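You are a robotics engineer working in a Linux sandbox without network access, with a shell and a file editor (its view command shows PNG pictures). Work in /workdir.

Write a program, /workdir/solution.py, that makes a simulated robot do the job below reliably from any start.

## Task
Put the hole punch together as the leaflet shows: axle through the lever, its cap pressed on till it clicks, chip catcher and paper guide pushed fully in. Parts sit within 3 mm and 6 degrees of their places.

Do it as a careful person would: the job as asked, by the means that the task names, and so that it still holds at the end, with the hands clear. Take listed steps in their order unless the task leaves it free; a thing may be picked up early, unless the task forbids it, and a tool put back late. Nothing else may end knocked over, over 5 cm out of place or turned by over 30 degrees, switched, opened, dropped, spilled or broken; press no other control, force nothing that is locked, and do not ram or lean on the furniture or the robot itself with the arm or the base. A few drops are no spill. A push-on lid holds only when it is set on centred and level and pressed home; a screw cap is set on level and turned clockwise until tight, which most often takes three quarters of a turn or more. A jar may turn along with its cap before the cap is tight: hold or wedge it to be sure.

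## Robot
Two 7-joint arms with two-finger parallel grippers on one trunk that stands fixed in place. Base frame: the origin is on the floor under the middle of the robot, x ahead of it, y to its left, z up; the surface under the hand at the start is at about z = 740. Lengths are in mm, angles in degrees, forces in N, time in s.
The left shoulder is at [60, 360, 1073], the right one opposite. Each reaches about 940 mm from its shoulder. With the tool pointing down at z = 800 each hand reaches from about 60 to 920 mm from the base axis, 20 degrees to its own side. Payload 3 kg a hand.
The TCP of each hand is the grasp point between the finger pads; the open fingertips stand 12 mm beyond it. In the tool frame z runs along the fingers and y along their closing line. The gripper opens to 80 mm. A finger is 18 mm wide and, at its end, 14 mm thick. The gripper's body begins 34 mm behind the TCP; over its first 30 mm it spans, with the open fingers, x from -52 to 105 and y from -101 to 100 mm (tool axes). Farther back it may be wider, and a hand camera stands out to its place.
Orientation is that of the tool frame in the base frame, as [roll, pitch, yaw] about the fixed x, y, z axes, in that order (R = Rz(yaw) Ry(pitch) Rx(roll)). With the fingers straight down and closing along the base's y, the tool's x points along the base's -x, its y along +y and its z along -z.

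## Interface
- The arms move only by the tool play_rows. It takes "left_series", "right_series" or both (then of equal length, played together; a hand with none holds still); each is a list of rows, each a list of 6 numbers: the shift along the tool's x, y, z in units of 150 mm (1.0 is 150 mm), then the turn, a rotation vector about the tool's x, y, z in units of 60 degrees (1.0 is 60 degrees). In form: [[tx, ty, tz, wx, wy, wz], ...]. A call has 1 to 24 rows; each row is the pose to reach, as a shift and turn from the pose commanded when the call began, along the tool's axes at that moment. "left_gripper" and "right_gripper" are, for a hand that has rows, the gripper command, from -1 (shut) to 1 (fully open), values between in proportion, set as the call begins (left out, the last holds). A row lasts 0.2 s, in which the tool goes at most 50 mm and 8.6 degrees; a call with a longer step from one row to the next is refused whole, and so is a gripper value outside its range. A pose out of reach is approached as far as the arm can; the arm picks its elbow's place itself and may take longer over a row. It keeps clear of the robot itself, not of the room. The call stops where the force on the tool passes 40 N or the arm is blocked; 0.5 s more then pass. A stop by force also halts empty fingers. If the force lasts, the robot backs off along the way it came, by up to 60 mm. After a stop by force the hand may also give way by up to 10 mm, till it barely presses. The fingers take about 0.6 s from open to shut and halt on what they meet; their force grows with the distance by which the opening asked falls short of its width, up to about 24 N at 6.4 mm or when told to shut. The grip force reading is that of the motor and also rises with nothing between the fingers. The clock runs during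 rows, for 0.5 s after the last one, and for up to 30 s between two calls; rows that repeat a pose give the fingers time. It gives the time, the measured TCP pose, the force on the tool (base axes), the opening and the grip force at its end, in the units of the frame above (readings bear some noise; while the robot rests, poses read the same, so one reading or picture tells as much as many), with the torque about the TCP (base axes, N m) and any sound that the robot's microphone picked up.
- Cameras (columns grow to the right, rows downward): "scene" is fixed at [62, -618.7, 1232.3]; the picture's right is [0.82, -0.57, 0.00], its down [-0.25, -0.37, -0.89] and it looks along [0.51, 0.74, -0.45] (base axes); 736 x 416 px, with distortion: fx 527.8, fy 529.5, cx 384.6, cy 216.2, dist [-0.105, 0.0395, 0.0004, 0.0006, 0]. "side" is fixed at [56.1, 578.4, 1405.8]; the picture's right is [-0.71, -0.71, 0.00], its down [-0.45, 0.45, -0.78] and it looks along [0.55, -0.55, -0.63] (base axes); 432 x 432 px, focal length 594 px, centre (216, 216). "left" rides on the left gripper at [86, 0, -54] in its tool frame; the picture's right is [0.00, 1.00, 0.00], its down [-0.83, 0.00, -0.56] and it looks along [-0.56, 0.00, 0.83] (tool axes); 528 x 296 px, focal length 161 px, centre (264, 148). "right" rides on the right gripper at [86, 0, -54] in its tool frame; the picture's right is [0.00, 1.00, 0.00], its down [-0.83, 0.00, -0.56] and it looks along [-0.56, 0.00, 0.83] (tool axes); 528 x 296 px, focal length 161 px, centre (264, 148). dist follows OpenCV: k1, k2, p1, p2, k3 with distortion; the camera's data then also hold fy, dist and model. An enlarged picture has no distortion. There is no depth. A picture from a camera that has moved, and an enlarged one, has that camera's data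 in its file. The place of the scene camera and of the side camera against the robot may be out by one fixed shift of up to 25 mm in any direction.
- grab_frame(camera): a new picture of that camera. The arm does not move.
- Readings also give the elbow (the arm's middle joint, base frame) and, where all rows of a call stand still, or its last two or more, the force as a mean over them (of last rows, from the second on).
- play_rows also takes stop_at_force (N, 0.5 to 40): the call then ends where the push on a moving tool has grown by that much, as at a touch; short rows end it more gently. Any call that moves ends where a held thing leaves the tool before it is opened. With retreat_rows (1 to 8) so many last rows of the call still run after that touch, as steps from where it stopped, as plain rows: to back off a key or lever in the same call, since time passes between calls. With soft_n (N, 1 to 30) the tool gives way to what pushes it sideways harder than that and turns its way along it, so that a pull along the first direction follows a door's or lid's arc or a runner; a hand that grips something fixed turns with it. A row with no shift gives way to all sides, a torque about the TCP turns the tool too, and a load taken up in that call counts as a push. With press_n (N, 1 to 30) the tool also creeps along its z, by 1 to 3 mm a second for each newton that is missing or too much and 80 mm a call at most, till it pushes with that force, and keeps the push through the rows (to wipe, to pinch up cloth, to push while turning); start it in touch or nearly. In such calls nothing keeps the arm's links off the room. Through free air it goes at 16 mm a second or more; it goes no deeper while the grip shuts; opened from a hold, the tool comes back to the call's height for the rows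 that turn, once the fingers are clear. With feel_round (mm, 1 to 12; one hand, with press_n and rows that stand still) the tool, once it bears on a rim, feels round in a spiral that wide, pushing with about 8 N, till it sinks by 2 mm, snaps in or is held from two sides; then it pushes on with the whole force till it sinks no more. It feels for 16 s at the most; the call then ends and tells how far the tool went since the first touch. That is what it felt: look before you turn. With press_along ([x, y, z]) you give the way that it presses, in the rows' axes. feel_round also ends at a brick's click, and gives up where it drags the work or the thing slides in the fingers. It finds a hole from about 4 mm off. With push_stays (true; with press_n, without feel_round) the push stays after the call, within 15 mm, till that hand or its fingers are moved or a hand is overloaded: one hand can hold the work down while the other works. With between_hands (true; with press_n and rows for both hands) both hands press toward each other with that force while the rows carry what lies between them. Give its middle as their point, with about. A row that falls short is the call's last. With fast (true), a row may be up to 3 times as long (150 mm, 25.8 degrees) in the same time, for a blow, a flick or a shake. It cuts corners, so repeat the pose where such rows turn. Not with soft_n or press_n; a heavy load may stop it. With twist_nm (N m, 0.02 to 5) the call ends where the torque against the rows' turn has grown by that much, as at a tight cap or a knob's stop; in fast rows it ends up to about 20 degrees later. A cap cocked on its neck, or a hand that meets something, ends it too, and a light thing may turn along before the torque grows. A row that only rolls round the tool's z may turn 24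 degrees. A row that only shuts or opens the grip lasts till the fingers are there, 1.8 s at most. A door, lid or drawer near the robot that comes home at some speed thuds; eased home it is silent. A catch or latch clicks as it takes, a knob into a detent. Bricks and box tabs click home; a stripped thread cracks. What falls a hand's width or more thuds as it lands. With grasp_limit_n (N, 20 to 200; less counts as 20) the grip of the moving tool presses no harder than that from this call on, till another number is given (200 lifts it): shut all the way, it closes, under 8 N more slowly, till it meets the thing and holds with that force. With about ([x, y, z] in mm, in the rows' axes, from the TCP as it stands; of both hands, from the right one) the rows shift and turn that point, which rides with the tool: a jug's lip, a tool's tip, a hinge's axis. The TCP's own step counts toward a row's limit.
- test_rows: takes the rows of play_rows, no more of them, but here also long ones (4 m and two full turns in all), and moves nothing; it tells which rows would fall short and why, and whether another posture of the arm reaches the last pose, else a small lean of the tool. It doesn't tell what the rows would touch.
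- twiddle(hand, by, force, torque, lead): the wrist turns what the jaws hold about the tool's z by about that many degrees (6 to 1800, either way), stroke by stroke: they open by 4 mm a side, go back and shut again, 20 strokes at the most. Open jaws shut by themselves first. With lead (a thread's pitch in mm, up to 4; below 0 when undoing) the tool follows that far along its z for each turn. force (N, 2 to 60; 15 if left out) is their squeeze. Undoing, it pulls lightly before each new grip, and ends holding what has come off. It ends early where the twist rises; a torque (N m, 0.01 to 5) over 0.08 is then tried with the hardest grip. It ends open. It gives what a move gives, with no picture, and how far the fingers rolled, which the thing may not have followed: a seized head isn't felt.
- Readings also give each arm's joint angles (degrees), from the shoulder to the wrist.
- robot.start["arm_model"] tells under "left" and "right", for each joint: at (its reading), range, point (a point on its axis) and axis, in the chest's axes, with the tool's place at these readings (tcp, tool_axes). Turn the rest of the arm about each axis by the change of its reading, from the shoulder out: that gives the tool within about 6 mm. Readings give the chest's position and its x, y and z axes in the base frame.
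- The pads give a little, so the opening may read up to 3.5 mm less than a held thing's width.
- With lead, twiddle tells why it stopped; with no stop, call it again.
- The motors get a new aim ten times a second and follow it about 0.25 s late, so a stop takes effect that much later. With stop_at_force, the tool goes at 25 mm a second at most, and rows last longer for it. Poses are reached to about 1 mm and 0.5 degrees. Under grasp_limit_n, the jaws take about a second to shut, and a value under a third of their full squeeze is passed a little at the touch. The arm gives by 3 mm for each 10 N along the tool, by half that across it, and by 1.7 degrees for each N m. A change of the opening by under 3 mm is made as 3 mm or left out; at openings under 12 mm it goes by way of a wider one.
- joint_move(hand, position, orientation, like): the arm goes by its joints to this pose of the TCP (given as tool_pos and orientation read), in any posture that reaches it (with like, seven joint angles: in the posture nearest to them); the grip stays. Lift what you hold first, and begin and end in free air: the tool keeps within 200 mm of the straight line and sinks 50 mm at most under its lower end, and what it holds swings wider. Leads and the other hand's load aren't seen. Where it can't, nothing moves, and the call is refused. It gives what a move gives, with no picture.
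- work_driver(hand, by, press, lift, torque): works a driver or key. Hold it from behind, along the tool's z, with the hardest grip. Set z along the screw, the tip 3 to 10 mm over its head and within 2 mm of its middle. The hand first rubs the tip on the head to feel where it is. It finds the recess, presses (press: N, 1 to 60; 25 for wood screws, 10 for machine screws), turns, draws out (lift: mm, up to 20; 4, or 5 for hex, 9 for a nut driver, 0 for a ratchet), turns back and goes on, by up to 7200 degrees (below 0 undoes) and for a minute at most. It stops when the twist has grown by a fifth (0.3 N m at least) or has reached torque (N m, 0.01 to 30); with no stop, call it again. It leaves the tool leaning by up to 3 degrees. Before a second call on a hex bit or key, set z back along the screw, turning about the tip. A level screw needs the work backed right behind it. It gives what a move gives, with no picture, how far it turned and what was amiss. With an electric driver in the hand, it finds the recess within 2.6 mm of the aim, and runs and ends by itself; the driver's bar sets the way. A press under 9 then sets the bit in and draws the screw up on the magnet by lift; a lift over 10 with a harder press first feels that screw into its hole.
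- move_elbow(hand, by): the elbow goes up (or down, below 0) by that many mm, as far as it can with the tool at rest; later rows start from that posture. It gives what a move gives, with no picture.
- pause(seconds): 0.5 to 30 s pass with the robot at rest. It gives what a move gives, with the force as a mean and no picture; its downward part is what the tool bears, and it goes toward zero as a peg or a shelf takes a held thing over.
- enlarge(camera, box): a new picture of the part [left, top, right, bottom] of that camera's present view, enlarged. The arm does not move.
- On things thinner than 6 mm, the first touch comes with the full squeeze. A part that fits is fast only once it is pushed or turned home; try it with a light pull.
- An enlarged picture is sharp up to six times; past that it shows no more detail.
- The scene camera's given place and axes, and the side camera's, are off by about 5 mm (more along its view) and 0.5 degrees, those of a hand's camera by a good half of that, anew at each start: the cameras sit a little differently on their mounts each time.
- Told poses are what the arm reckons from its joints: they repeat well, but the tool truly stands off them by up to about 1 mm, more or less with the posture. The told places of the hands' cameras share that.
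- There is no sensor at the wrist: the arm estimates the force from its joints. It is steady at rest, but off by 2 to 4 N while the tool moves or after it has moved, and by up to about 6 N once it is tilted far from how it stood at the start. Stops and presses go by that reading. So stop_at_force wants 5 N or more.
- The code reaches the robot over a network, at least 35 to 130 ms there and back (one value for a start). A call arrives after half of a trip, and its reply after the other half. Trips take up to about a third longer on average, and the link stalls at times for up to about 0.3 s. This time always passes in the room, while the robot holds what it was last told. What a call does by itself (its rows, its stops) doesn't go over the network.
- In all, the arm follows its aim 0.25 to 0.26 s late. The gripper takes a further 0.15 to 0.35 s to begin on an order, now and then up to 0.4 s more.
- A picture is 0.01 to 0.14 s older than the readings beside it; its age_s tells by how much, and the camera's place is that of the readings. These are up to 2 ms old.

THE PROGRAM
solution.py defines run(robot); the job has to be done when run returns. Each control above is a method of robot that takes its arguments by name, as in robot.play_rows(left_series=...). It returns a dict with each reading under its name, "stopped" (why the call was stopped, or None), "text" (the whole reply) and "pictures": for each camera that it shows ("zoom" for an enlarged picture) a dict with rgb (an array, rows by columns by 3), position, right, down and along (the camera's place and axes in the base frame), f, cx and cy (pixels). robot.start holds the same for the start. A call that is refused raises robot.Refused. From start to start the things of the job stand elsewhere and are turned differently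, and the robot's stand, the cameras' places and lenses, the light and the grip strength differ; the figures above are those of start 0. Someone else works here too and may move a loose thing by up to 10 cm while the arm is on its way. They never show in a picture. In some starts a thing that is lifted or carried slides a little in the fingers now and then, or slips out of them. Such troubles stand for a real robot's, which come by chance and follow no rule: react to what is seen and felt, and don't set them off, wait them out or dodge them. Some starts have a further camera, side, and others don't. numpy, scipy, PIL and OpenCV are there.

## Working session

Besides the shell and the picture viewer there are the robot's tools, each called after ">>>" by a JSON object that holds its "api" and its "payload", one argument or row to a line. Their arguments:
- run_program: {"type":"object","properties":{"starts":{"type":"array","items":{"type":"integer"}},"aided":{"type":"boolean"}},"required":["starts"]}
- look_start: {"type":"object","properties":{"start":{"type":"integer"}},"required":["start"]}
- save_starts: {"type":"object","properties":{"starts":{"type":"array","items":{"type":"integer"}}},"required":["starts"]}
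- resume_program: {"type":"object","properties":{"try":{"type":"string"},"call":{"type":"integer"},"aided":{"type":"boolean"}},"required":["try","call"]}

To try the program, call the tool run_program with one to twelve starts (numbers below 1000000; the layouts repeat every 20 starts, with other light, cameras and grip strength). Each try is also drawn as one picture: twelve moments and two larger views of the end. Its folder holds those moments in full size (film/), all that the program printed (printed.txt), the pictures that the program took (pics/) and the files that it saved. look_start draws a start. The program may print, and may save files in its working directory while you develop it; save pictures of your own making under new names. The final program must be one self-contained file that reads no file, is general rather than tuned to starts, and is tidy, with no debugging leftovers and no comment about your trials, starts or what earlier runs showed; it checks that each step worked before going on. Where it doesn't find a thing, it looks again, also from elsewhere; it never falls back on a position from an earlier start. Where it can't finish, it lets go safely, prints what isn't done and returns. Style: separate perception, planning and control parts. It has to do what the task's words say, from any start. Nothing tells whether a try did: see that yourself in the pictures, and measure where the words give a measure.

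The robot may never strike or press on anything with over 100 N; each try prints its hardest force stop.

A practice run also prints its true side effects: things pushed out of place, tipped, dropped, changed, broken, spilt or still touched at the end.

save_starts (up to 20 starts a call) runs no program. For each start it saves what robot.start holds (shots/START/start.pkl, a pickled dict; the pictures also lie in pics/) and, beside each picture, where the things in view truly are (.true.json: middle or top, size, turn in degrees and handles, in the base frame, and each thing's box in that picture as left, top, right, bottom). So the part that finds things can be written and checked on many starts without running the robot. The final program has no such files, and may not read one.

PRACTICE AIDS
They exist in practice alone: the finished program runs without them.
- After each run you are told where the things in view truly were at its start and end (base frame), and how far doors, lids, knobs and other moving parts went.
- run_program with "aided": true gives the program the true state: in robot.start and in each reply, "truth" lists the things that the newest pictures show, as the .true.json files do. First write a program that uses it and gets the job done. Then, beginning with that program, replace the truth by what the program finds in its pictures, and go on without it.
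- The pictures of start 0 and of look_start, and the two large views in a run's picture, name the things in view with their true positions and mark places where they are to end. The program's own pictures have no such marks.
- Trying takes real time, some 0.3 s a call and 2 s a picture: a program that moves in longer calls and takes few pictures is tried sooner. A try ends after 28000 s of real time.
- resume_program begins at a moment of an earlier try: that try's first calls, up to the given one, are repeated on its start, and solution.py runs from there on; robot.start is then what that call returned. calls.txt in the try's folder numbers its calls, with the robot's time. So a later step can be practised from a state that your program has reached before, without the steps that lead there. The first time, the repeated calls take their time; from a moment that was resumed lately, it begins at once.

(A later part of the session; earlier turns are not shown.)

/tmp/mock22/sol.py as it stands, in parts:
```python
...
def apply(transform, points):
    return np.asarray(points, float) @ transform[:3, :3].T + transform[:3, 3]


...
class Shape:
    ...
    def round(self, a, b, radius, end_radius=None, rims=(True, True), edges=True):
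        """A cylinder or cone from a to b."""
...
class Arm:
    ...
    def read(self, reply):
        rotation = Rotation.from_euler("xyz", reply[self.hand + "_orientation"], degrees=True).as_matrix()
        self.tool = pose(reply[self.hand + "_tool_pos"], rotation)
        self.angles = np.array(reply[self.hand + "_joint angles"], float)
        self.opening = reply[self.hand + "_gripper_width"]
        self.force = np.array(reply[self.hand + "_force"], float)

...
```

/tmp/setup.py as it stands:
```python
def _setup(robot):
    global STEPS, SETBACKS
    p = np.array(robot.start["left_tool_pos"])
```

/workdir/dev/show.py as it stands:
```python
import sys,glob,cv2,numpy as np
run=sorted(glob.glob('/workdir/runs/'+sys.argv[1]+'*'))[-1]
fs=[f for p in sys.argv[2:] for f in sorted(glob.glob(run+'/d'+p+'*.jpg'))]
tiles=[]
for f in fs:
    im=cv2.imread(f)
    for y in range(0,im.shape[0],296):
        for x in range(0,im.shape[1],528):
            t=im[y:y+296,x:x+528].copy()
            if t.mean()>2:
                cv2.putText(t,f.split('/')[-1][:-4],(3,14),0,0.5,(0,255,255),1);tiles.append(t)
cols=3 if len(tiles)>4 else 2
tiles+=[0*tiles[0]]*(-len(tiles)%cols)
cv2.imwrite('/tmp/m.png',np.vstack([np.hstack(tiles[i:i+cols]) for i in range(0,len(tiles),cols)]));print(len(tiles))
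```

```bash
cd /workdir/dev; W=210 ./tf 026_start146 | grep -v "search_at\|MISS" | cut -c1-210 | sed -n 1,140p
```

```text
[0|0] cwd /workdir/runs/026_start146 [573.9, 306.3, 1032.1]
[38|270] survey [679.97 135.42 747.98 0. 0. 0.03] lever[709 337 770] 0.54 catcher[465 92 753] 0.47 guide[521 388 762] 0.49 axle[755 -41 766] 0.37 pin[545 -155 750] 0.48 pin[514 217 750] 0.46 cap[629 -119 762] 0
[45|310] inspect spring True [509.3 152.47 749.98] axis [0. 0. 1.] share 0.35
[45|321] plan spring right 0.8 [505 152 760] lean11@-0 yaw-0 -> [691 94 813] lean11@18 yaw18 g[20. 0. 4.] short 0
[54|340] shut right 13.4 38.9
[62|362] measure dframe [0.45 0.25 1.08 0.06 0.06 0.04] dload [0.14 0. -0. -0. 0.29 -0.] part [14.22 -40.66 62.82 0.01 -0. 1.] 0.32
[70|372] measure dframe [0.07 0.03 -0.12 -0. -0.01 0.03] dload [-0. -0. -0. -0. 0. 0.] part [14.66 -40.02 52.75 0.01 -0. 1.] 0.24
[78|383] measure dframe [-0.13 -0.04 0.08 -0.01 -0.01 0.02] dload [-0. -0. -0. 0. -0. 0.] part [15.2 -40.33 45.16 0.01 0. 1.] 0.27
[88|410] examine spring short 0.0 share 0.47 [0. 0. 0. 0. 0. 0.]
[93|424] inspect spring True [796.4 129.14 746.84] axis [1. 0.01 0.] share 0.29
[93|535] plan spring left 1.8 [792 129 754] lean0@1 yaw1 -> [574 16 762] lean0@180 yaw180 g[14. 0. 7.] STAGING
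[101|562] shut left 12.6 39.3
[116|606] inspect spring True [569.1 15.82 754.86] axis [1. 0.02 0.] share 0.35
[116|609] plan spring right 2.1 [575 16 764] lean22@-179 yaw-179 -> [686 179 809] lean67@-18 yaw162 g[16. 0. 9.] short 0
[119|615] SETBACK the spring is no longer there
[139|729] survey [680.3 135.65 747.98 0. 0. 0.03] lever[709 337 770] 0.54 catcher[465 92 753] 0.47 guide[521 388 762] 0.47 axle[755 -40 766] 0.38 pin[515 219 750] 0.44 pin[546 -157 751] 0.47 cap[629 -119 762] 0
[146|772] examine spring short 0.0 share 0.51 [0. 0. 0. 0. 0. 0.]
[153|795] inspect spring True [617.58 43.46 754.85] axis [1. 0. -0.] share 0.31
[153|799] plan spring right 4.0 [612 43 765] lean22@0 yaw0 -> [685 179 809] lean68@-18 yaw162 g[16. 0. 10.] short 0
[162|818] shut right 12.6 38.6
[172|864] measure dframe [-0.46 -0.16 -0.26 -0.04 -0.04 0.06] dload [0.09 0.01 -0.08 -0.02 0.13 0.] part [15.29 40.26 65.24 -0.01 -0. 1.] 0.39
[180|878] measure dframe [0.2 0.03 0.15 -0. -0.01 0.02] dload [0. 0. 0. -0. 0. 0.] part [14.72 39.86 53.05 -0. 0. 1.] 0.26
[188|891] measure dframe [-0.09 -0.15 -0.13 -0.01 -0.01 0.02] dload [0. 0. 0. -0. 0. 0.] part [14.96 39.88 44.63 0. -0. 1.] 0.30
[198|926] examine spring short 0.0 share 0.43 [0. 0. 0. 0. 0. 0.]
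[203|949] inspect pin True [515.36 218.05 749.96] axis [0.31 0.9 0.31] share 0.55
[203|954] plan pin left 2.1 [522 239 765] lean49@-109 yaw71 -> [689 91 823] lean23@36 yaw36 g[49.1 0. 7.] short 0
[211|972] shut left 14.5 38.9
[219|999] measure dframe [1.1 0.56 0.65 -0.09 0.08 -0.11] dload [-0.58 0.02 -1.58 -0. -1. -0.03] part [14.79 -40.47 82.53 -0.02 -0.01 1.] 0.50
[225|1009] measure dframe [-0.06 0.01 0.11 0.01 0. -0.05] dload [0. 0. 0. -0. -0.01 0.] part [15.81 -40.71 69.12 -0.01 0. 1.] 0.48
[233|1022] measure dframe [-0.05 0.14 0.06 0.02 0.01 0.04] dload [0. -0. 0. 0. -0. -0.] part [15.27 -39.8 48.94 0. -0. 1.] 0.44
[240|1034] measure dframe [0.18 -0.08 0.05 0.02 0. 0.03] dload [0. 0. -0. -0. -0. -0.] part [14.81 -39.99 26.8 0. -0. 1.] 0.32
[248|1059] examine pin short 0.0 share 0.48 [0. 0. 0. 0. 0. 0.]
[253|1076] inspect pin True [546.58 -156.52 750.36] axis [0.88 0.32 0.35] share 0.51
[253|1077] plan pin right 1.6 [565 -150 764] lean25@-160 yaw20 -> [690 178 821] lean45@-18 yaw-18 g[47.1 0. 6.] short 0
[261|1091] shut right 14.6 39.2
[269|1115] measure dframe [-0.59 -0.52 0.71 0.08 -0. 0.11] dload [-0.2 -0.05 -0.48 0.25 0.64 -0.17] part [15.82 40.14 81.22 0.01 0. 1.] 0.42
[277|1126] measure dframe [0.23 -0.42 0.03 -0.02 0. -0.01] dload [0. 0. -0. -0. -0. 0.] part [14.79 40.16 69.75 -0. 0. 1.] 0.44
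[285|1136] measure dframe [-0.24 0.24 0.26 -0.01 -0. -0.03] dload [0. 0. 0. -0. 0. 0.] part [15.13 40.02 48.55 0. -0. 1.] 0.35
[292|1147] measure dframe [-0.05 0.08 0.13 0. -0. -0.01] dload [0. 0. 0. 0. 0. -0.] part [15.18 39.71 26.46 -0. 0. 1.] 0.22
[295|1154] straighten right q[34 -30 -36 136 -23 84 -16] d[-38 -15 15] gap 632
[301|1168] examine pin short 0.0 share 0.47 [0. 0. 0. 0. 0. 0.]
[307|1184] inspect lever True [709.71 337.03 770.55] axis [-0. 1. 0.01] share 0.49
[307|1188] plan lever left 0.5 [710 340 772] lean0@127 yaw-90 -> [671 136 839] lean0@0 yaw0 g[66.22 0. 11.6] short 0
[315|1203] shut left 33.7 38.4
[325|1228] measure dframe [0.92 -0.09 0.67 -0.06 0.04 0.02] dload [-0.45 0.01 -0.08 -0.37 -0.29 -0.24] part [56.56 -0.81 125.6 -1. 0. -0.01] 0.45
[334|1241] measure dframe [-0.27 0.02 -0.07 -0. -0. 0.02] dload [-0. -0. 0.01 -0. -0.01 -0.] part [57.41 0.55 113.74 -1. -0. -0.] 0.47
[355|1269] measure dframe [0.35 0.77 0.35 0. 0.01 0.25] dload [-0. -0. 0.01 -0. -0. 0.] part [56.64 -0.38 89.88 -1. 0. -0.] 0.45
[375|1295] measure dframe [0.54 -0.02 -0.1 -0.01 0.02 -0.06] dload [-0. 0. 0.01 -0. -0.02 0.] part [56.35 -0.01 79.47 -1. -0. 0.] 0.42
[384|1314] examine lever short 0.0 share 0.50 [0. 0. 0. 0. 0. 0.]
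[390|1330] inspect axle True [755.55 -41.53 764.29] axis [-0. -1. -0.01] share 0.37
[390|1331] plan axle right 1.3 [755 -116 771] lean12@90 yaw90 -> [738 60 834] lean11@90 yaw90 g[149.2 0. 7.] short 0
[398|1343] shut right 17.0 39.4
[408|1367] measure dframe [-0.61 0.82 0.78 0.06 0.08 0.26] dload [4.83 -0.29 -3.91 0.2 1.62 -0.11] part [57.05 -84.87 77.32 -0. -1. 0.03] 0.35
[417|1380] measure dframe [-0.18 -0.36 0.19 -0.02 -0.01 -0.07] dload [-0. 0. 0. 0. -0.01 0.] part [58.61 -65.78 78.75 -0.01 -1. -0.] 0.33
[419|1385] call right {'stop_at_force': 8} stopped: stopped in row 5 ( [] [738.3 -67.5 832.2] F [-0.6 -0.6 -1.] Fo [2.3 0.5 -0.4] w 17.0
[419|1385] NOT IN
[428|1412] measure dframe [1.02 1.3 0.54 0.07 0.06 0.89] dload [-0.32 0.01 -1.07 0.04 1.05 0.19] part [55.42 -80.97 77.08 -0.03 -1. 0.02] 0.31
[437|1425] measure dframe [0.34 0.05 -0.14 -0. 0.01 -0.08] dload [-0. 0. -0.01 -0. -0.01 -0.] part [56.7 -66.1 80.06 0. -1. -0.] 0.36
[440|1430] call right {'stop_at_force': 8} stopped: stopped in row 5 ( [] [743.1 -65.1 830.3] F [-0.8 -0.3 -0.3] Fo [2.9 1. -0.1] w 17.0
[440|1430] NOT IN
[449|1456] measure dframe [1.41 1.9 0.4 -0.12 0.04 1.6] dload [-1.55 0.05 0.5 -0.56 -2.94 0.42] part [54.59 -80.41 85.68 -0.03 -1. -0.05] 0.30
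[458|1470] measure dframe [-0.19 0.42 0.06 -0.01 0.01 0.08] dload [0. -0. -0. -0. 0. -0.] part [57.65 -67.15 79.74 -0.01 -1. -0.] 0.42
[462|1476] call right {'stop_at_force': 8} stopped: stopped in row 4 ( [] [749.8 -60.9 830.7] F [-0.1 -1.4 0.3] Fo [1.7 0.4 0.2] w 17.0
[462|1476] NOT IN
[462|1476] SETBACK the axle does not go in
[466|1492] call right {'stop_at_force': 6} stopped: stopped in row 8 ( [] [481.2 -73.9 754.5] F [-0.6 0.9 -0.2] Fo [1.2 0.9 -0.3] w 17.0
[488|1533] survey [683.81 140.88 747.98 0. 0. 3.61] catcher[466 92 754] 0.45 guide[521 388 762] 0.47 axle[412 -71 747] 0.23 cap[629 -119 762] 0.44
[495|1561] examine lever short 0.0 share 0.50 [0. 0. 0. 0. 0. 0.]
[503|1581] inspect axle True [411.76 -72.24 746.64] axis [1. 0.01 0.04] share 0.27
[503|1582] plan axle right 1.3 [486 -72 757] lean9@-179 yaw-179 -> [745 68 834] lean11@94 yaw94 g[149.2 0. 7.] short 0
[512|1595] shut right 16.8 39.1
[522|1622] measure dframe [-0.32 0.94 0.55 -0.09 0.03 0.18] dload [0.97 -0.02 -0.76 0.03 -1.32 0.04] part [56.92 -80.5 82.04 0. -1. -0.03] 0.29
[531|1633] measure dframe [-0.36 0.15 -0.1 0. 0. -0.04] dload [0. -0. -0. 0. 0.02 0.] part [56.92 -66.07 78.77 0. -1. 0.] 0.38
[535|1640] call right {'stop_at_force': 8} stopped: stopped in row 6 ( [] [753.8 -58. 833.] F [-1.3 -0.6 -1.] Fo [2.3 0.2 -0.2] w 16.8
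[535|1640] NOT IN
[544|1667] measure dframe [1.46 3.22 0.69 -0.02 0.07 1.74] dload [1.15 -0.04 -0.62 0.08 2.52 0.19] part [53.64 -85.88 72.75 -0.04 -1. 0.04] 0.31
[553|1684] measure dframe [0.01 0.08 -0.14 0. 0.01 0.01] dload [0. -0. -0. -0. -0.02 -0.01] part [56.38 -66.22 79.6 0. -1. -0.] 0.43
[562|1700] measure dframe [-0.67 0.06 -0.23 -0. -0. -0.11] dload [-0. -0. -0. 0. 0.01 0.] part [58.13 -45.11 78.89 -0. -1. 0.] 0.29
[571|1750] touch left [733 225 833] lean30@-85 yaw-85 [1.5 -0.4 0.3] q[-16 44 25 99 21 38 -98] d[14 -14 8] gap 197
[572|1762] call right {'stop_at_force': 17} stopped: None [] [747.8 70. 833.1] F [1.2 -1.8 0.6] Fo [1.5 -0.4 0.3] w 16.8
[573|1772] call right {'stop_at_force': 18} stopped: stopped in row 21 [] [749. 74.8 833.] F [2. -0.8 0.1] Fo [1.1 0.1 0.6] w 16.8
[582|1792] examine axle short 0.2 share 0.33 [0.18 0. 0. 0. 0. 0.]
[586|1801] inspect cap True [628.39 -118.33 761.32] axis [0.01 1. -0.02] share 0.38
[586|1802] plan cap left 1.1 [628 -115 770] lean1@-90 yaw-90 -> [734 224 836] lean0@-84 yaw-84 g[12.4 0. 9.] short 0
[596|1816] shut left 16.7 39.0
[606|1838] measure dframe [-0.39 -0.75 0.5 -0.05 0.05 0.1] dload [1.11 -0.02 -1.57 0.03 -0.04 -0.07] part [58.44 91.61 79.69 0. 1. 0.] 0.28
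[610|1842] shut right 0.0 30.5
[614|1849] touch right [751 59 834] lean30@96 yaw96 [-2. -0.7 1.4] q[14 64 22 61 12 48 -81] d[8 -9 4] gap 104
[615|1851] call left {'stop_at_force': 17} stopped: None [] [733. 228.2 835.1] F [0.1 1.3 -0.8] Fo [-1.9 -0.8 1.4] w 16.7
[616|1860] call left {'stop_at_force': 30} stopped: stopped in row 24 ['heard: snap'] [735.2 222.5 835.1] F [-0.5 1.2 -0.1] Fo [-0.3 -3.1 1.] w 16.7
[625|1880] examine cap short 0.2 share 0.48 [0.21 0. 0. 0. 0. 0.]
[632|1897] inspect catcher True [465.51 92.62 752.89] axis [0.06 -1. 0.02] share 0.40
[632|1902] plan catcher None
[632|1902] SETBACK the catcher cannot be gripped
[651|1937] survey [685.43 143.59 747.98 0. 0. 5.96] guide[521 388 762] 0.51
[658|1957] examine cap short 0.2 share 0.46 [0.21 0. 0. 0. 0. 0.]
[676|1986] survey [685.52 143.47 747.98 0. 0. 6.] guide[521 388 762] 0.45
[681|2006] SETBACK the catcher is not on its seat
[681|2006] examine catcher short 0.0 share 0.00 [45.83 0.45 0.01 -0.37 -0.02 -0.67]
[763|2252] inspect catcher False [810.16 288.43 746.13] axis [-0.11 -0.99 0.] share 0.03
[787|2333] inspect catcher False [250.69 -193.74 759.33] axis [-0. -1. 0.02] share 0.08
[816|2436] SETBACK no catcher is to be found
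[835|2471] survey [685.47 143.6 747.98 0. 0. 5.93] catcher[465 92 753] 0.43 guide[522 388 762] 0.48
[842|2492] examine cap short 0.1 share 0.47 [0.14 0. 0. 0. 0. 0.]
[848|2505] inspect catcher True [465.5 92.57 752.86] axis [0.06 -1. 0.01] share 0.42
[848|2510] plan catcher None
[848|2510] SETBACK the catcher cannot be gripped
```

```bash
cd /workdir/runs; for r in 023_* 024_* 025_* 026_*; do echo -n "$r: "; awk '/\] plan /{k=$3} /NOT IN/{printf "%s-X ",k} /\] examine (axle|catcher|guide)/{if(k==$3&&last!=k){printf "%s-ok ",k}; last=$3}' $r/trace.txt; echo; grep "share lever" $r/trace.txt | tail -1 | sed 's/  */ /g' > /tmp/a; grep -B1 "share lever" $r/trace.txt | tail -2 | head -1| sed 's/  */ /g' >> /tmp/a; python3 - <<'E'
import re,numpy as np
from scipy.spatial.transform import Rotation as R
L=open('/tmp/a').read().strip().split('\n')
if len(L)==2:
    a,f=[np.array(re.findall(r'-?\d+\.?\d*',l.split('[')[2]),float) for l in L]
    Rf=R.from_rotvec(np.radians(f[3:]));Ra=R.from_rotvec(np.radians(a[3:]))
    print('      lever rel',Rf.inv().apply(a[:3]-f[:3]).round(1),np.degrees((Rf.inv()*Ra*R.from_euler('z',180,degrees=True)).as_rotvec()).round(1))
E
done
```

```text
023_start116: axle-ok catcher-X catcher-ok guide-ok 
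      lever rel [56.7 -0.2 79.4] [-0.2 -0.9 -0.1]
023_start119: pin-X axle-ok catcher-ok guide-ok 
      lever rel [56.4 -0.1 79.5] [-0.1 -0.5 -0.1]
023_start120: axle-X axle-X axle-X axle-ok 
      lever rel [56.9  0.5 79.6] [-0.2 -1.  -0.2]
023_start122: axle-ok catcher-X catcher-ok guide-ok 
      lever rel [56.3 -0.1 79.4] [-0.2 -0.9  0.1]
024_start121: axle-ok catcher-ok guide-ok 
      lever rel [56.2  0.7 79.8] [-0.3 -0.9  0.1]
024_start123: axle-ok catcher-ok 
      lever rel [56.4  0.4 79.5] [ 0.3 -0.9  0.1]
024_start126: spring-X spring-X spring-X spring-X spring-X spring-X lever-X axle-ok 
      lever rel [56.3 -0.3 79.4] [-0.3 -1.1  0.1]
024_start134: axle-ok catcher-ok guide-ok guide-ok 
      lever rel [56.6  0.5 79.3] [-0.3 -0.8  0.2]
025_start123: axle-ok catcher-ok guide-ok 
      lever rel [56.5  0.2 79.2] [-0.  -0.8 -0. ]
025_start128: lever-X axle-ok catcher-X catcher-X catcher-ok guide-ok 
      lever rel [56.4  0.6 79.6] [-0.1 -0.9  0.4]
025_start138: 
025_start154: axle-X axle-ok catcher-X catcher-ok guide-ok 
      lever rel [57.4  0.5 79.6] [-0.1 -0.9  0.1]
026_start145: pin-X axle-ok catcher-X catcher-X catcher-X catcher-ok guide-ok 
      lever rel [56.3  0.6 79.7] [-0.2 -0.9  0.2]
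026_start146: axle-X axle-X axle-X axle-X axle-ok catcher-ok 
      lever rel [56.5 -0.1 79.9] [-0.2 -1.5  0.1]
026_start147: spring-X lever-X axle-ok catcher-X catcher-ok guide-ok 
      lever rel [56.4  0.2 79.6] [-0.3 -0.9  0.1]
026_start149: axle-ok catcher-ok guide-ok 
      lever rel [56.5  0.2 79.8] [-0.4 -0.7  0.1]
026_start151: pin-X axle-ok catcher-X catcher-ok guide-ok 
      lever rel [56.3  0.2 79.7] [ 0.4 -0.8  0.1]
026_start152: axle-ok catcher-ok guide-X guide-ok 
      lever rel [56.8 -0.3 79.2] [ 0.4 -0.1 -0.1]
026_start153: axle-ok catcher-X catcher-ok guide-ok 
      lever rel [56.7 -0.3 79.4] [-0.2 -1.  -0.2]
026_start158: pin-X axle-X axle-ok catcher-ok guide-ok 
      lever rel [56.3 -0.1 79.6] [ 0.4 -0.9  0.1]
```

```bash
cd /workdir/dev; export OMP_NUM_THREADS=1 OPENBLAS_NUM_THREADS=1; python3 show.py 026_start146 417 437 458 531 553
```

```text
15
```

View /tmp/m.png

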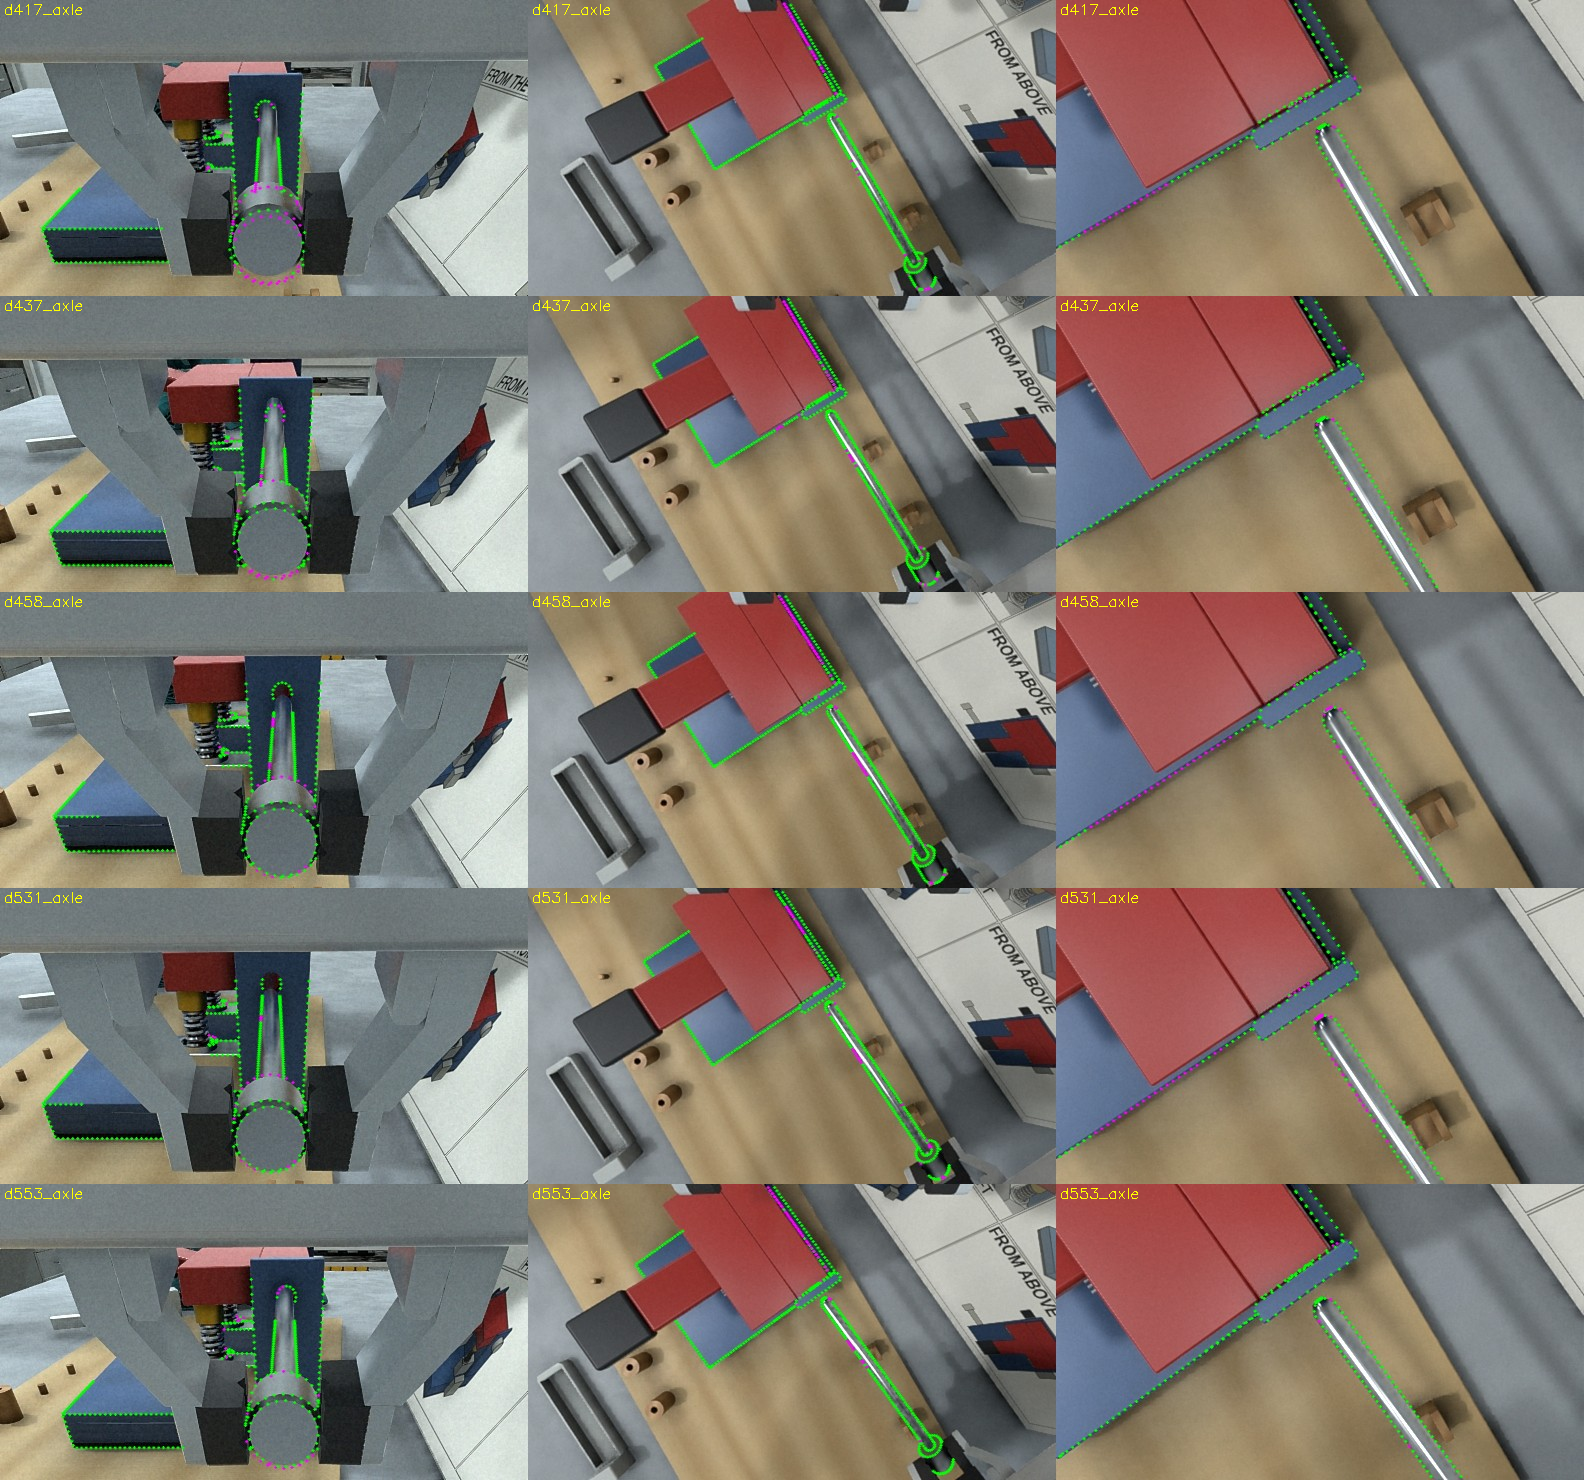

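```bash
cd /workdir/dev; W=200 ./tf 026_start145 | grep -v "MISS" | awk '/plan catcher/{p=1} p' | head -48; echo; W=200 ./tf 026_start153 | grep -B8 -A5 "SETB\|stopped in row . \|stopped in row .. " | head -5; grep -n "SETBACK" ../runs/026_start153/trace.txt; cat rs.py
```

```text
[474|1400] plan catcher right 1.5 [628 -286 756] lean30@-128 yaw52 -> [648 -68 768] lean30@91 yaw-89 g[119. 0. 16.] short 45
[482|1415] shut right 30.8 28.9
[491|1441] call left {} stopped: None ['left hand out of reach, approached as far as the arm can: row 5 (row 5: the arm would meet the other arm; short by 14.0 mm and 4.0 degrees)'] [610.9 -20. 964.] 
[495|1456] measure dframe [-0.04 2.15 1.87 0.07 0.08 -0.02] dload [3.91 -0.34 -4.64 -0.61 0.08 -0.58] part [14.96 -78.59 8.39 0.01 -1. 0.] 0.35
[499|1470] call right {'stop_at_force': 8} stopped: stopped in row 4 ( [] [650.1 -145.8 764.5] F [-0.1 -2.4 1.4] Fo [0.7 -0.2 1.7] w 30.8
[499|1470] NOT IN
[506|1490] call left {} stopped: None ['left hand out of reach, approached as far as the arm can: row 5 (row 5: the arm would meet the other arm; short by 7.0 mm and 2.0 degrees)'] [604.3 -19.2 961.6]
[510|1517] measure dframe [-1.74 0.9 1.88 0.06 0.1 -0.09] dload [0.63 -0.08 -1.15 -0.2 -0.2 0.08] part [17.17 -78.4 5.26 0. -1. 0.] 0.34
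[514|1539] call right {'stop_at_force': 8} stopped: stopped in row 3 ( [] [650.4 -155.1 764.1] F [-0.3 -0.6 0.2] Fo [0.9 -0.3 1.4] w 30.8
[514|1539] NOT IN
[521|1565] call left {} stopped: None ['left hand out of reach, approached as far as the arm can: row 5 (row 5: the arm would meet the other arm; short by 3.0 mm and 1.0 degrees)'] [601.2 -18.2 961.1]
[525|1599] measure dframe [-1.66 -0.35 0.28 0.05 0.07 0.1] dload [-2.74 0.57 4.23 -0.69 0.71 -0.7] part [17.57 -77.89 2.94 0. -1. -0.01] 0.36
[534|1633] measure dframe [0.86 0.69 -0.07 0.01 -0.01 -0.13] dload [0.01 0. -0. -0.01 0.07 0.01] part [13.66 -66.25 4.1 0.01 -1. -0.] 0.36
[538|1644] call right {'stop_at_force': 8} stopped: stopped in row 4 ( [] [650.1 -138.1 766.6] F [-1.3 -2.2 0.9] Fo [2.9 -0.1 0.1] w 30.8
[538|1644] NOT IN
[538|1644] SETBACK the catcher does not go in
[543|1672] call right {'stop_at_force': 6} stopped: stopped in row 8 ( [] [409.6 144.5 756.5] F [0.5 -0.5 0.5] Fo [4.7 0.2 0.9] w 30.8
[564|1711] survey [631.18 42.74 747.95 0. 0. 1.] catcher[373 108 756] 0.41 guide[528 231 762] 0.49
[570|1734] examine cap short 0.1 share 0.44 [0.1 0. 0. 0. 0. 0.]
[576|1753] inspect catcher True [371.8 106.47 752.88] axis [0.71 0.71 0.] share 0.39
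[576|1754] plan catcher right 1.2 [417 151 759] lean30@-133 yaw45 -> [648 -56 771] lean30@91 yaw-89 g[129. 0. 19.] short 22
[583|1766] shut right 30.6 28.8
[594|1794] measure dframe [-0.24 1.56 0.83 0.12 -0.11 -0.02] dload [0.28 0.02 -0.09 -1.24 0.36 -1.22] part [15.27 -79.5 4.9 0.01 -1. -0.01] 0.36
[603|1807] measure dframe [-0.04 -0.89 0.29 -0.03 0.01 -0.05] dload [-0. -0. 0. 0. -0.04 -0.] part [14.64 -64.97 4.86 0.01 -1. -0.] 0.36
[612|1820] measure dframe [-0.04 -0.01 0.02 -0.01 0.01 0.04] dload [-0. -0. -0. 0. -0.01 -0.] part [15.15 -47.2 3.97 0. -1. -0.] 0.29
[622|1851] touch left [636 118 765] lean50@-89 yaw91 [1.9 -0.7 -0.6] q[-4 45 20 109 66 38 42] d[4 -3 1] gap 145
[623|1861] call right {'stop_at_force': 15} stopped: None [] [647.8 -55.7 772.3] F [1.4 -1.5 0.6] Fo [1.9 -0.7 -0.7] w 30.6
[635|1887] examine catcher short 22.6 share 0.41 [22.61 -0. 0. 0. 0. 0.]
[636|1889] straighten right q[37 -30 -39 135 -24 85 -15] d[-40 -16 16] gap 604
[643|1900] touch left [636 118 764] lean50@-89 yaw91 [3. -0.9 -1.1] q[-3 45 19 108 68 39 42] d[2 -1 1] gap 527
[644|1903] shut right 0.0 22.7
[649|1913] touch right [648 -75 770] lean40@91 yaw-89 [-1.2 -1. 0.6] q[4 46 18 105 55 32 57] d[2 -2 1] gap 103
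[650|1915] call right {'stop_at_force': 17} stopped: None [] [647.7 -55.1 770.4] F [-0.3 -2. 1.6] Fo [2.3 -0.4 -1.1] w 0.0
[651|1927] call right {'stop_at_force': 27} stopped: stopped in row 24 [] [648.5 -49.6 771.3] F [0.8 -3.8 0.] Fo [0.5 2.1 0.] w 0.0
[661|1954] examine catcher short 0.2 share 0.36 [0.21 0. -0. 0. 0. 0.]
[667|1970] inspect guide True [526.5 228.9 761.75] axis [0.25 0.97 0.] share 0.37
[667|1972] plan guide left 1.2 [543 292 765] lean1@-7 yaw-104 -> [586 148 769] lean0@-88 yaw-88 g[137.4 0. 17.] short 0
[670|1979] SETBACK the guide is no longer there
[689|2005] survey [632.39 42.42 747.95 0. 0. 1.31] guide[597 197 762] 0.49
[694|2020] examine catcher short 0.2 share 0.33 [0.2 0. -0. 0. 0. 0.]
[695|2022] straighten right q[30 -28 -33 135 -21 84 -18] d[-35 -13 13] gap 552
[702|2038] inspect guide True [597.24 195.94 761.69] axis [0.48 0.88 0.] share 0.39
[702|2039] plan guide left 0.9 [628 254 765] lean1@-26 yaw-118 -> [585 149 769] lean0@-89 yaw-89 g[137.4 0. 17.] short 0
[711|2052] shut left 21.6 28.9
[721|2077] measure dframe [0.83 -0.05 0.13 -0.09 0.05 -0.05] dload [-0.24 -0.02 0.38 0.04 -0.18 -0.07] part [-44.12 78.16 4.88 -0. 1. -0.01] 0.28
[730|2089] measure dframe [-0.17 0.51 -0.09 -0.01 0. -0.02] dload [-0. 0. -0. -0. 0.02 -0.] part [-42.82 65.89 4.39 -0. 1. 0.] 0.30
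[739|2102] measure dframe [0.07 -0.14 -0.06 -0.01 0. 0.04] dload [0. 0. -0. -0. 0.01 -0.] part [-43.69 47.63 3.93 0. 1. 0.] 0.29
[748|2122] touch right [589 -35 767] lean40@92 yaw-88 [-0.4 -1. 0.2] q[23 40 4 111 74 34 48] d[-15 10 -4] gap 147

[59|344] call left {} stopped: None ['left hand out of reach, approached as far as the arm can: row 11 (row 11: the arm would meet the other arm; short by 4.0 mm and 0.0 degrees)'] [628.9 92.7 976.8] 
[59|344] MISS left [2.3 0.55 -3.92 0.05 0.5 -0.09] [0.8 0.3 0.2] q[25 12 1 127 24 15 -36] d[-8 4 -3] gap 43
[62|353] measure dframe [-2.17 1.63 0.55 -0.09 -0.01 0.19] dload [0.05 -0.02 -2.13 -0.06 0.17 -0.01] part [17.45 -41.33 65.98 -0. -0. 1.] 0.31
[70|364] measure dframe [-0.36 -0.01 -0.1 0. 0.02 0.09] dload [0. 0. 0. -0. 0. -0.] part [14.35 -40.1 52.2 -0.01 0. 1.] 0.20
[78|376] measure dframe [0.05 0.03 0.33 0. -0. 0.07] dload [0. 0. 0. -0. 0. -0.] part [14.31 -39.75 45.57 -0. 0. 1.] 0.18
44:[106|467] SETBACK the spring is not gripped
223:[497|1529] SETBACK the frame is not where it was
# python3 rs.py RUN CHECKPOINT [code] -> debug solution that resumes from a checkpoint; prints the call to resume at
import sys,pickle,build,glob,base64,zlib
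run=glob.glob('/workdir/runs/'+sys.argv[1])[0]
f=glob.glob(run+'/c'+sys.argv[2]+'*.pkl')[0];c=pickle.load(open(f,'rb'));n=int(sys.argv[2])
calls=[l.split() for l in open(run+'/calls.txt')]
c['call']=max(int(l[0]) for l in calls if l[0].isdigit() and int(l[0])<=n and l[3] in('play_rows','joint_move'));c['quick']=True
open('/tmp/setup.py','w').write('import base64,zlib\n_CHECK=pickle.loads(zlib.decompress(base64.b64decode(%r)))\n'%base64.b64encode(zlib.compress(pickle.dumps(c)))+'\n'.join(sys.argv[3:])+'\n')
open('../solution.py','w').write(build.text(['dbg.py','/tmp/setup.py']));print('resume',run.split('/')[-1],'at',c['call'])
```

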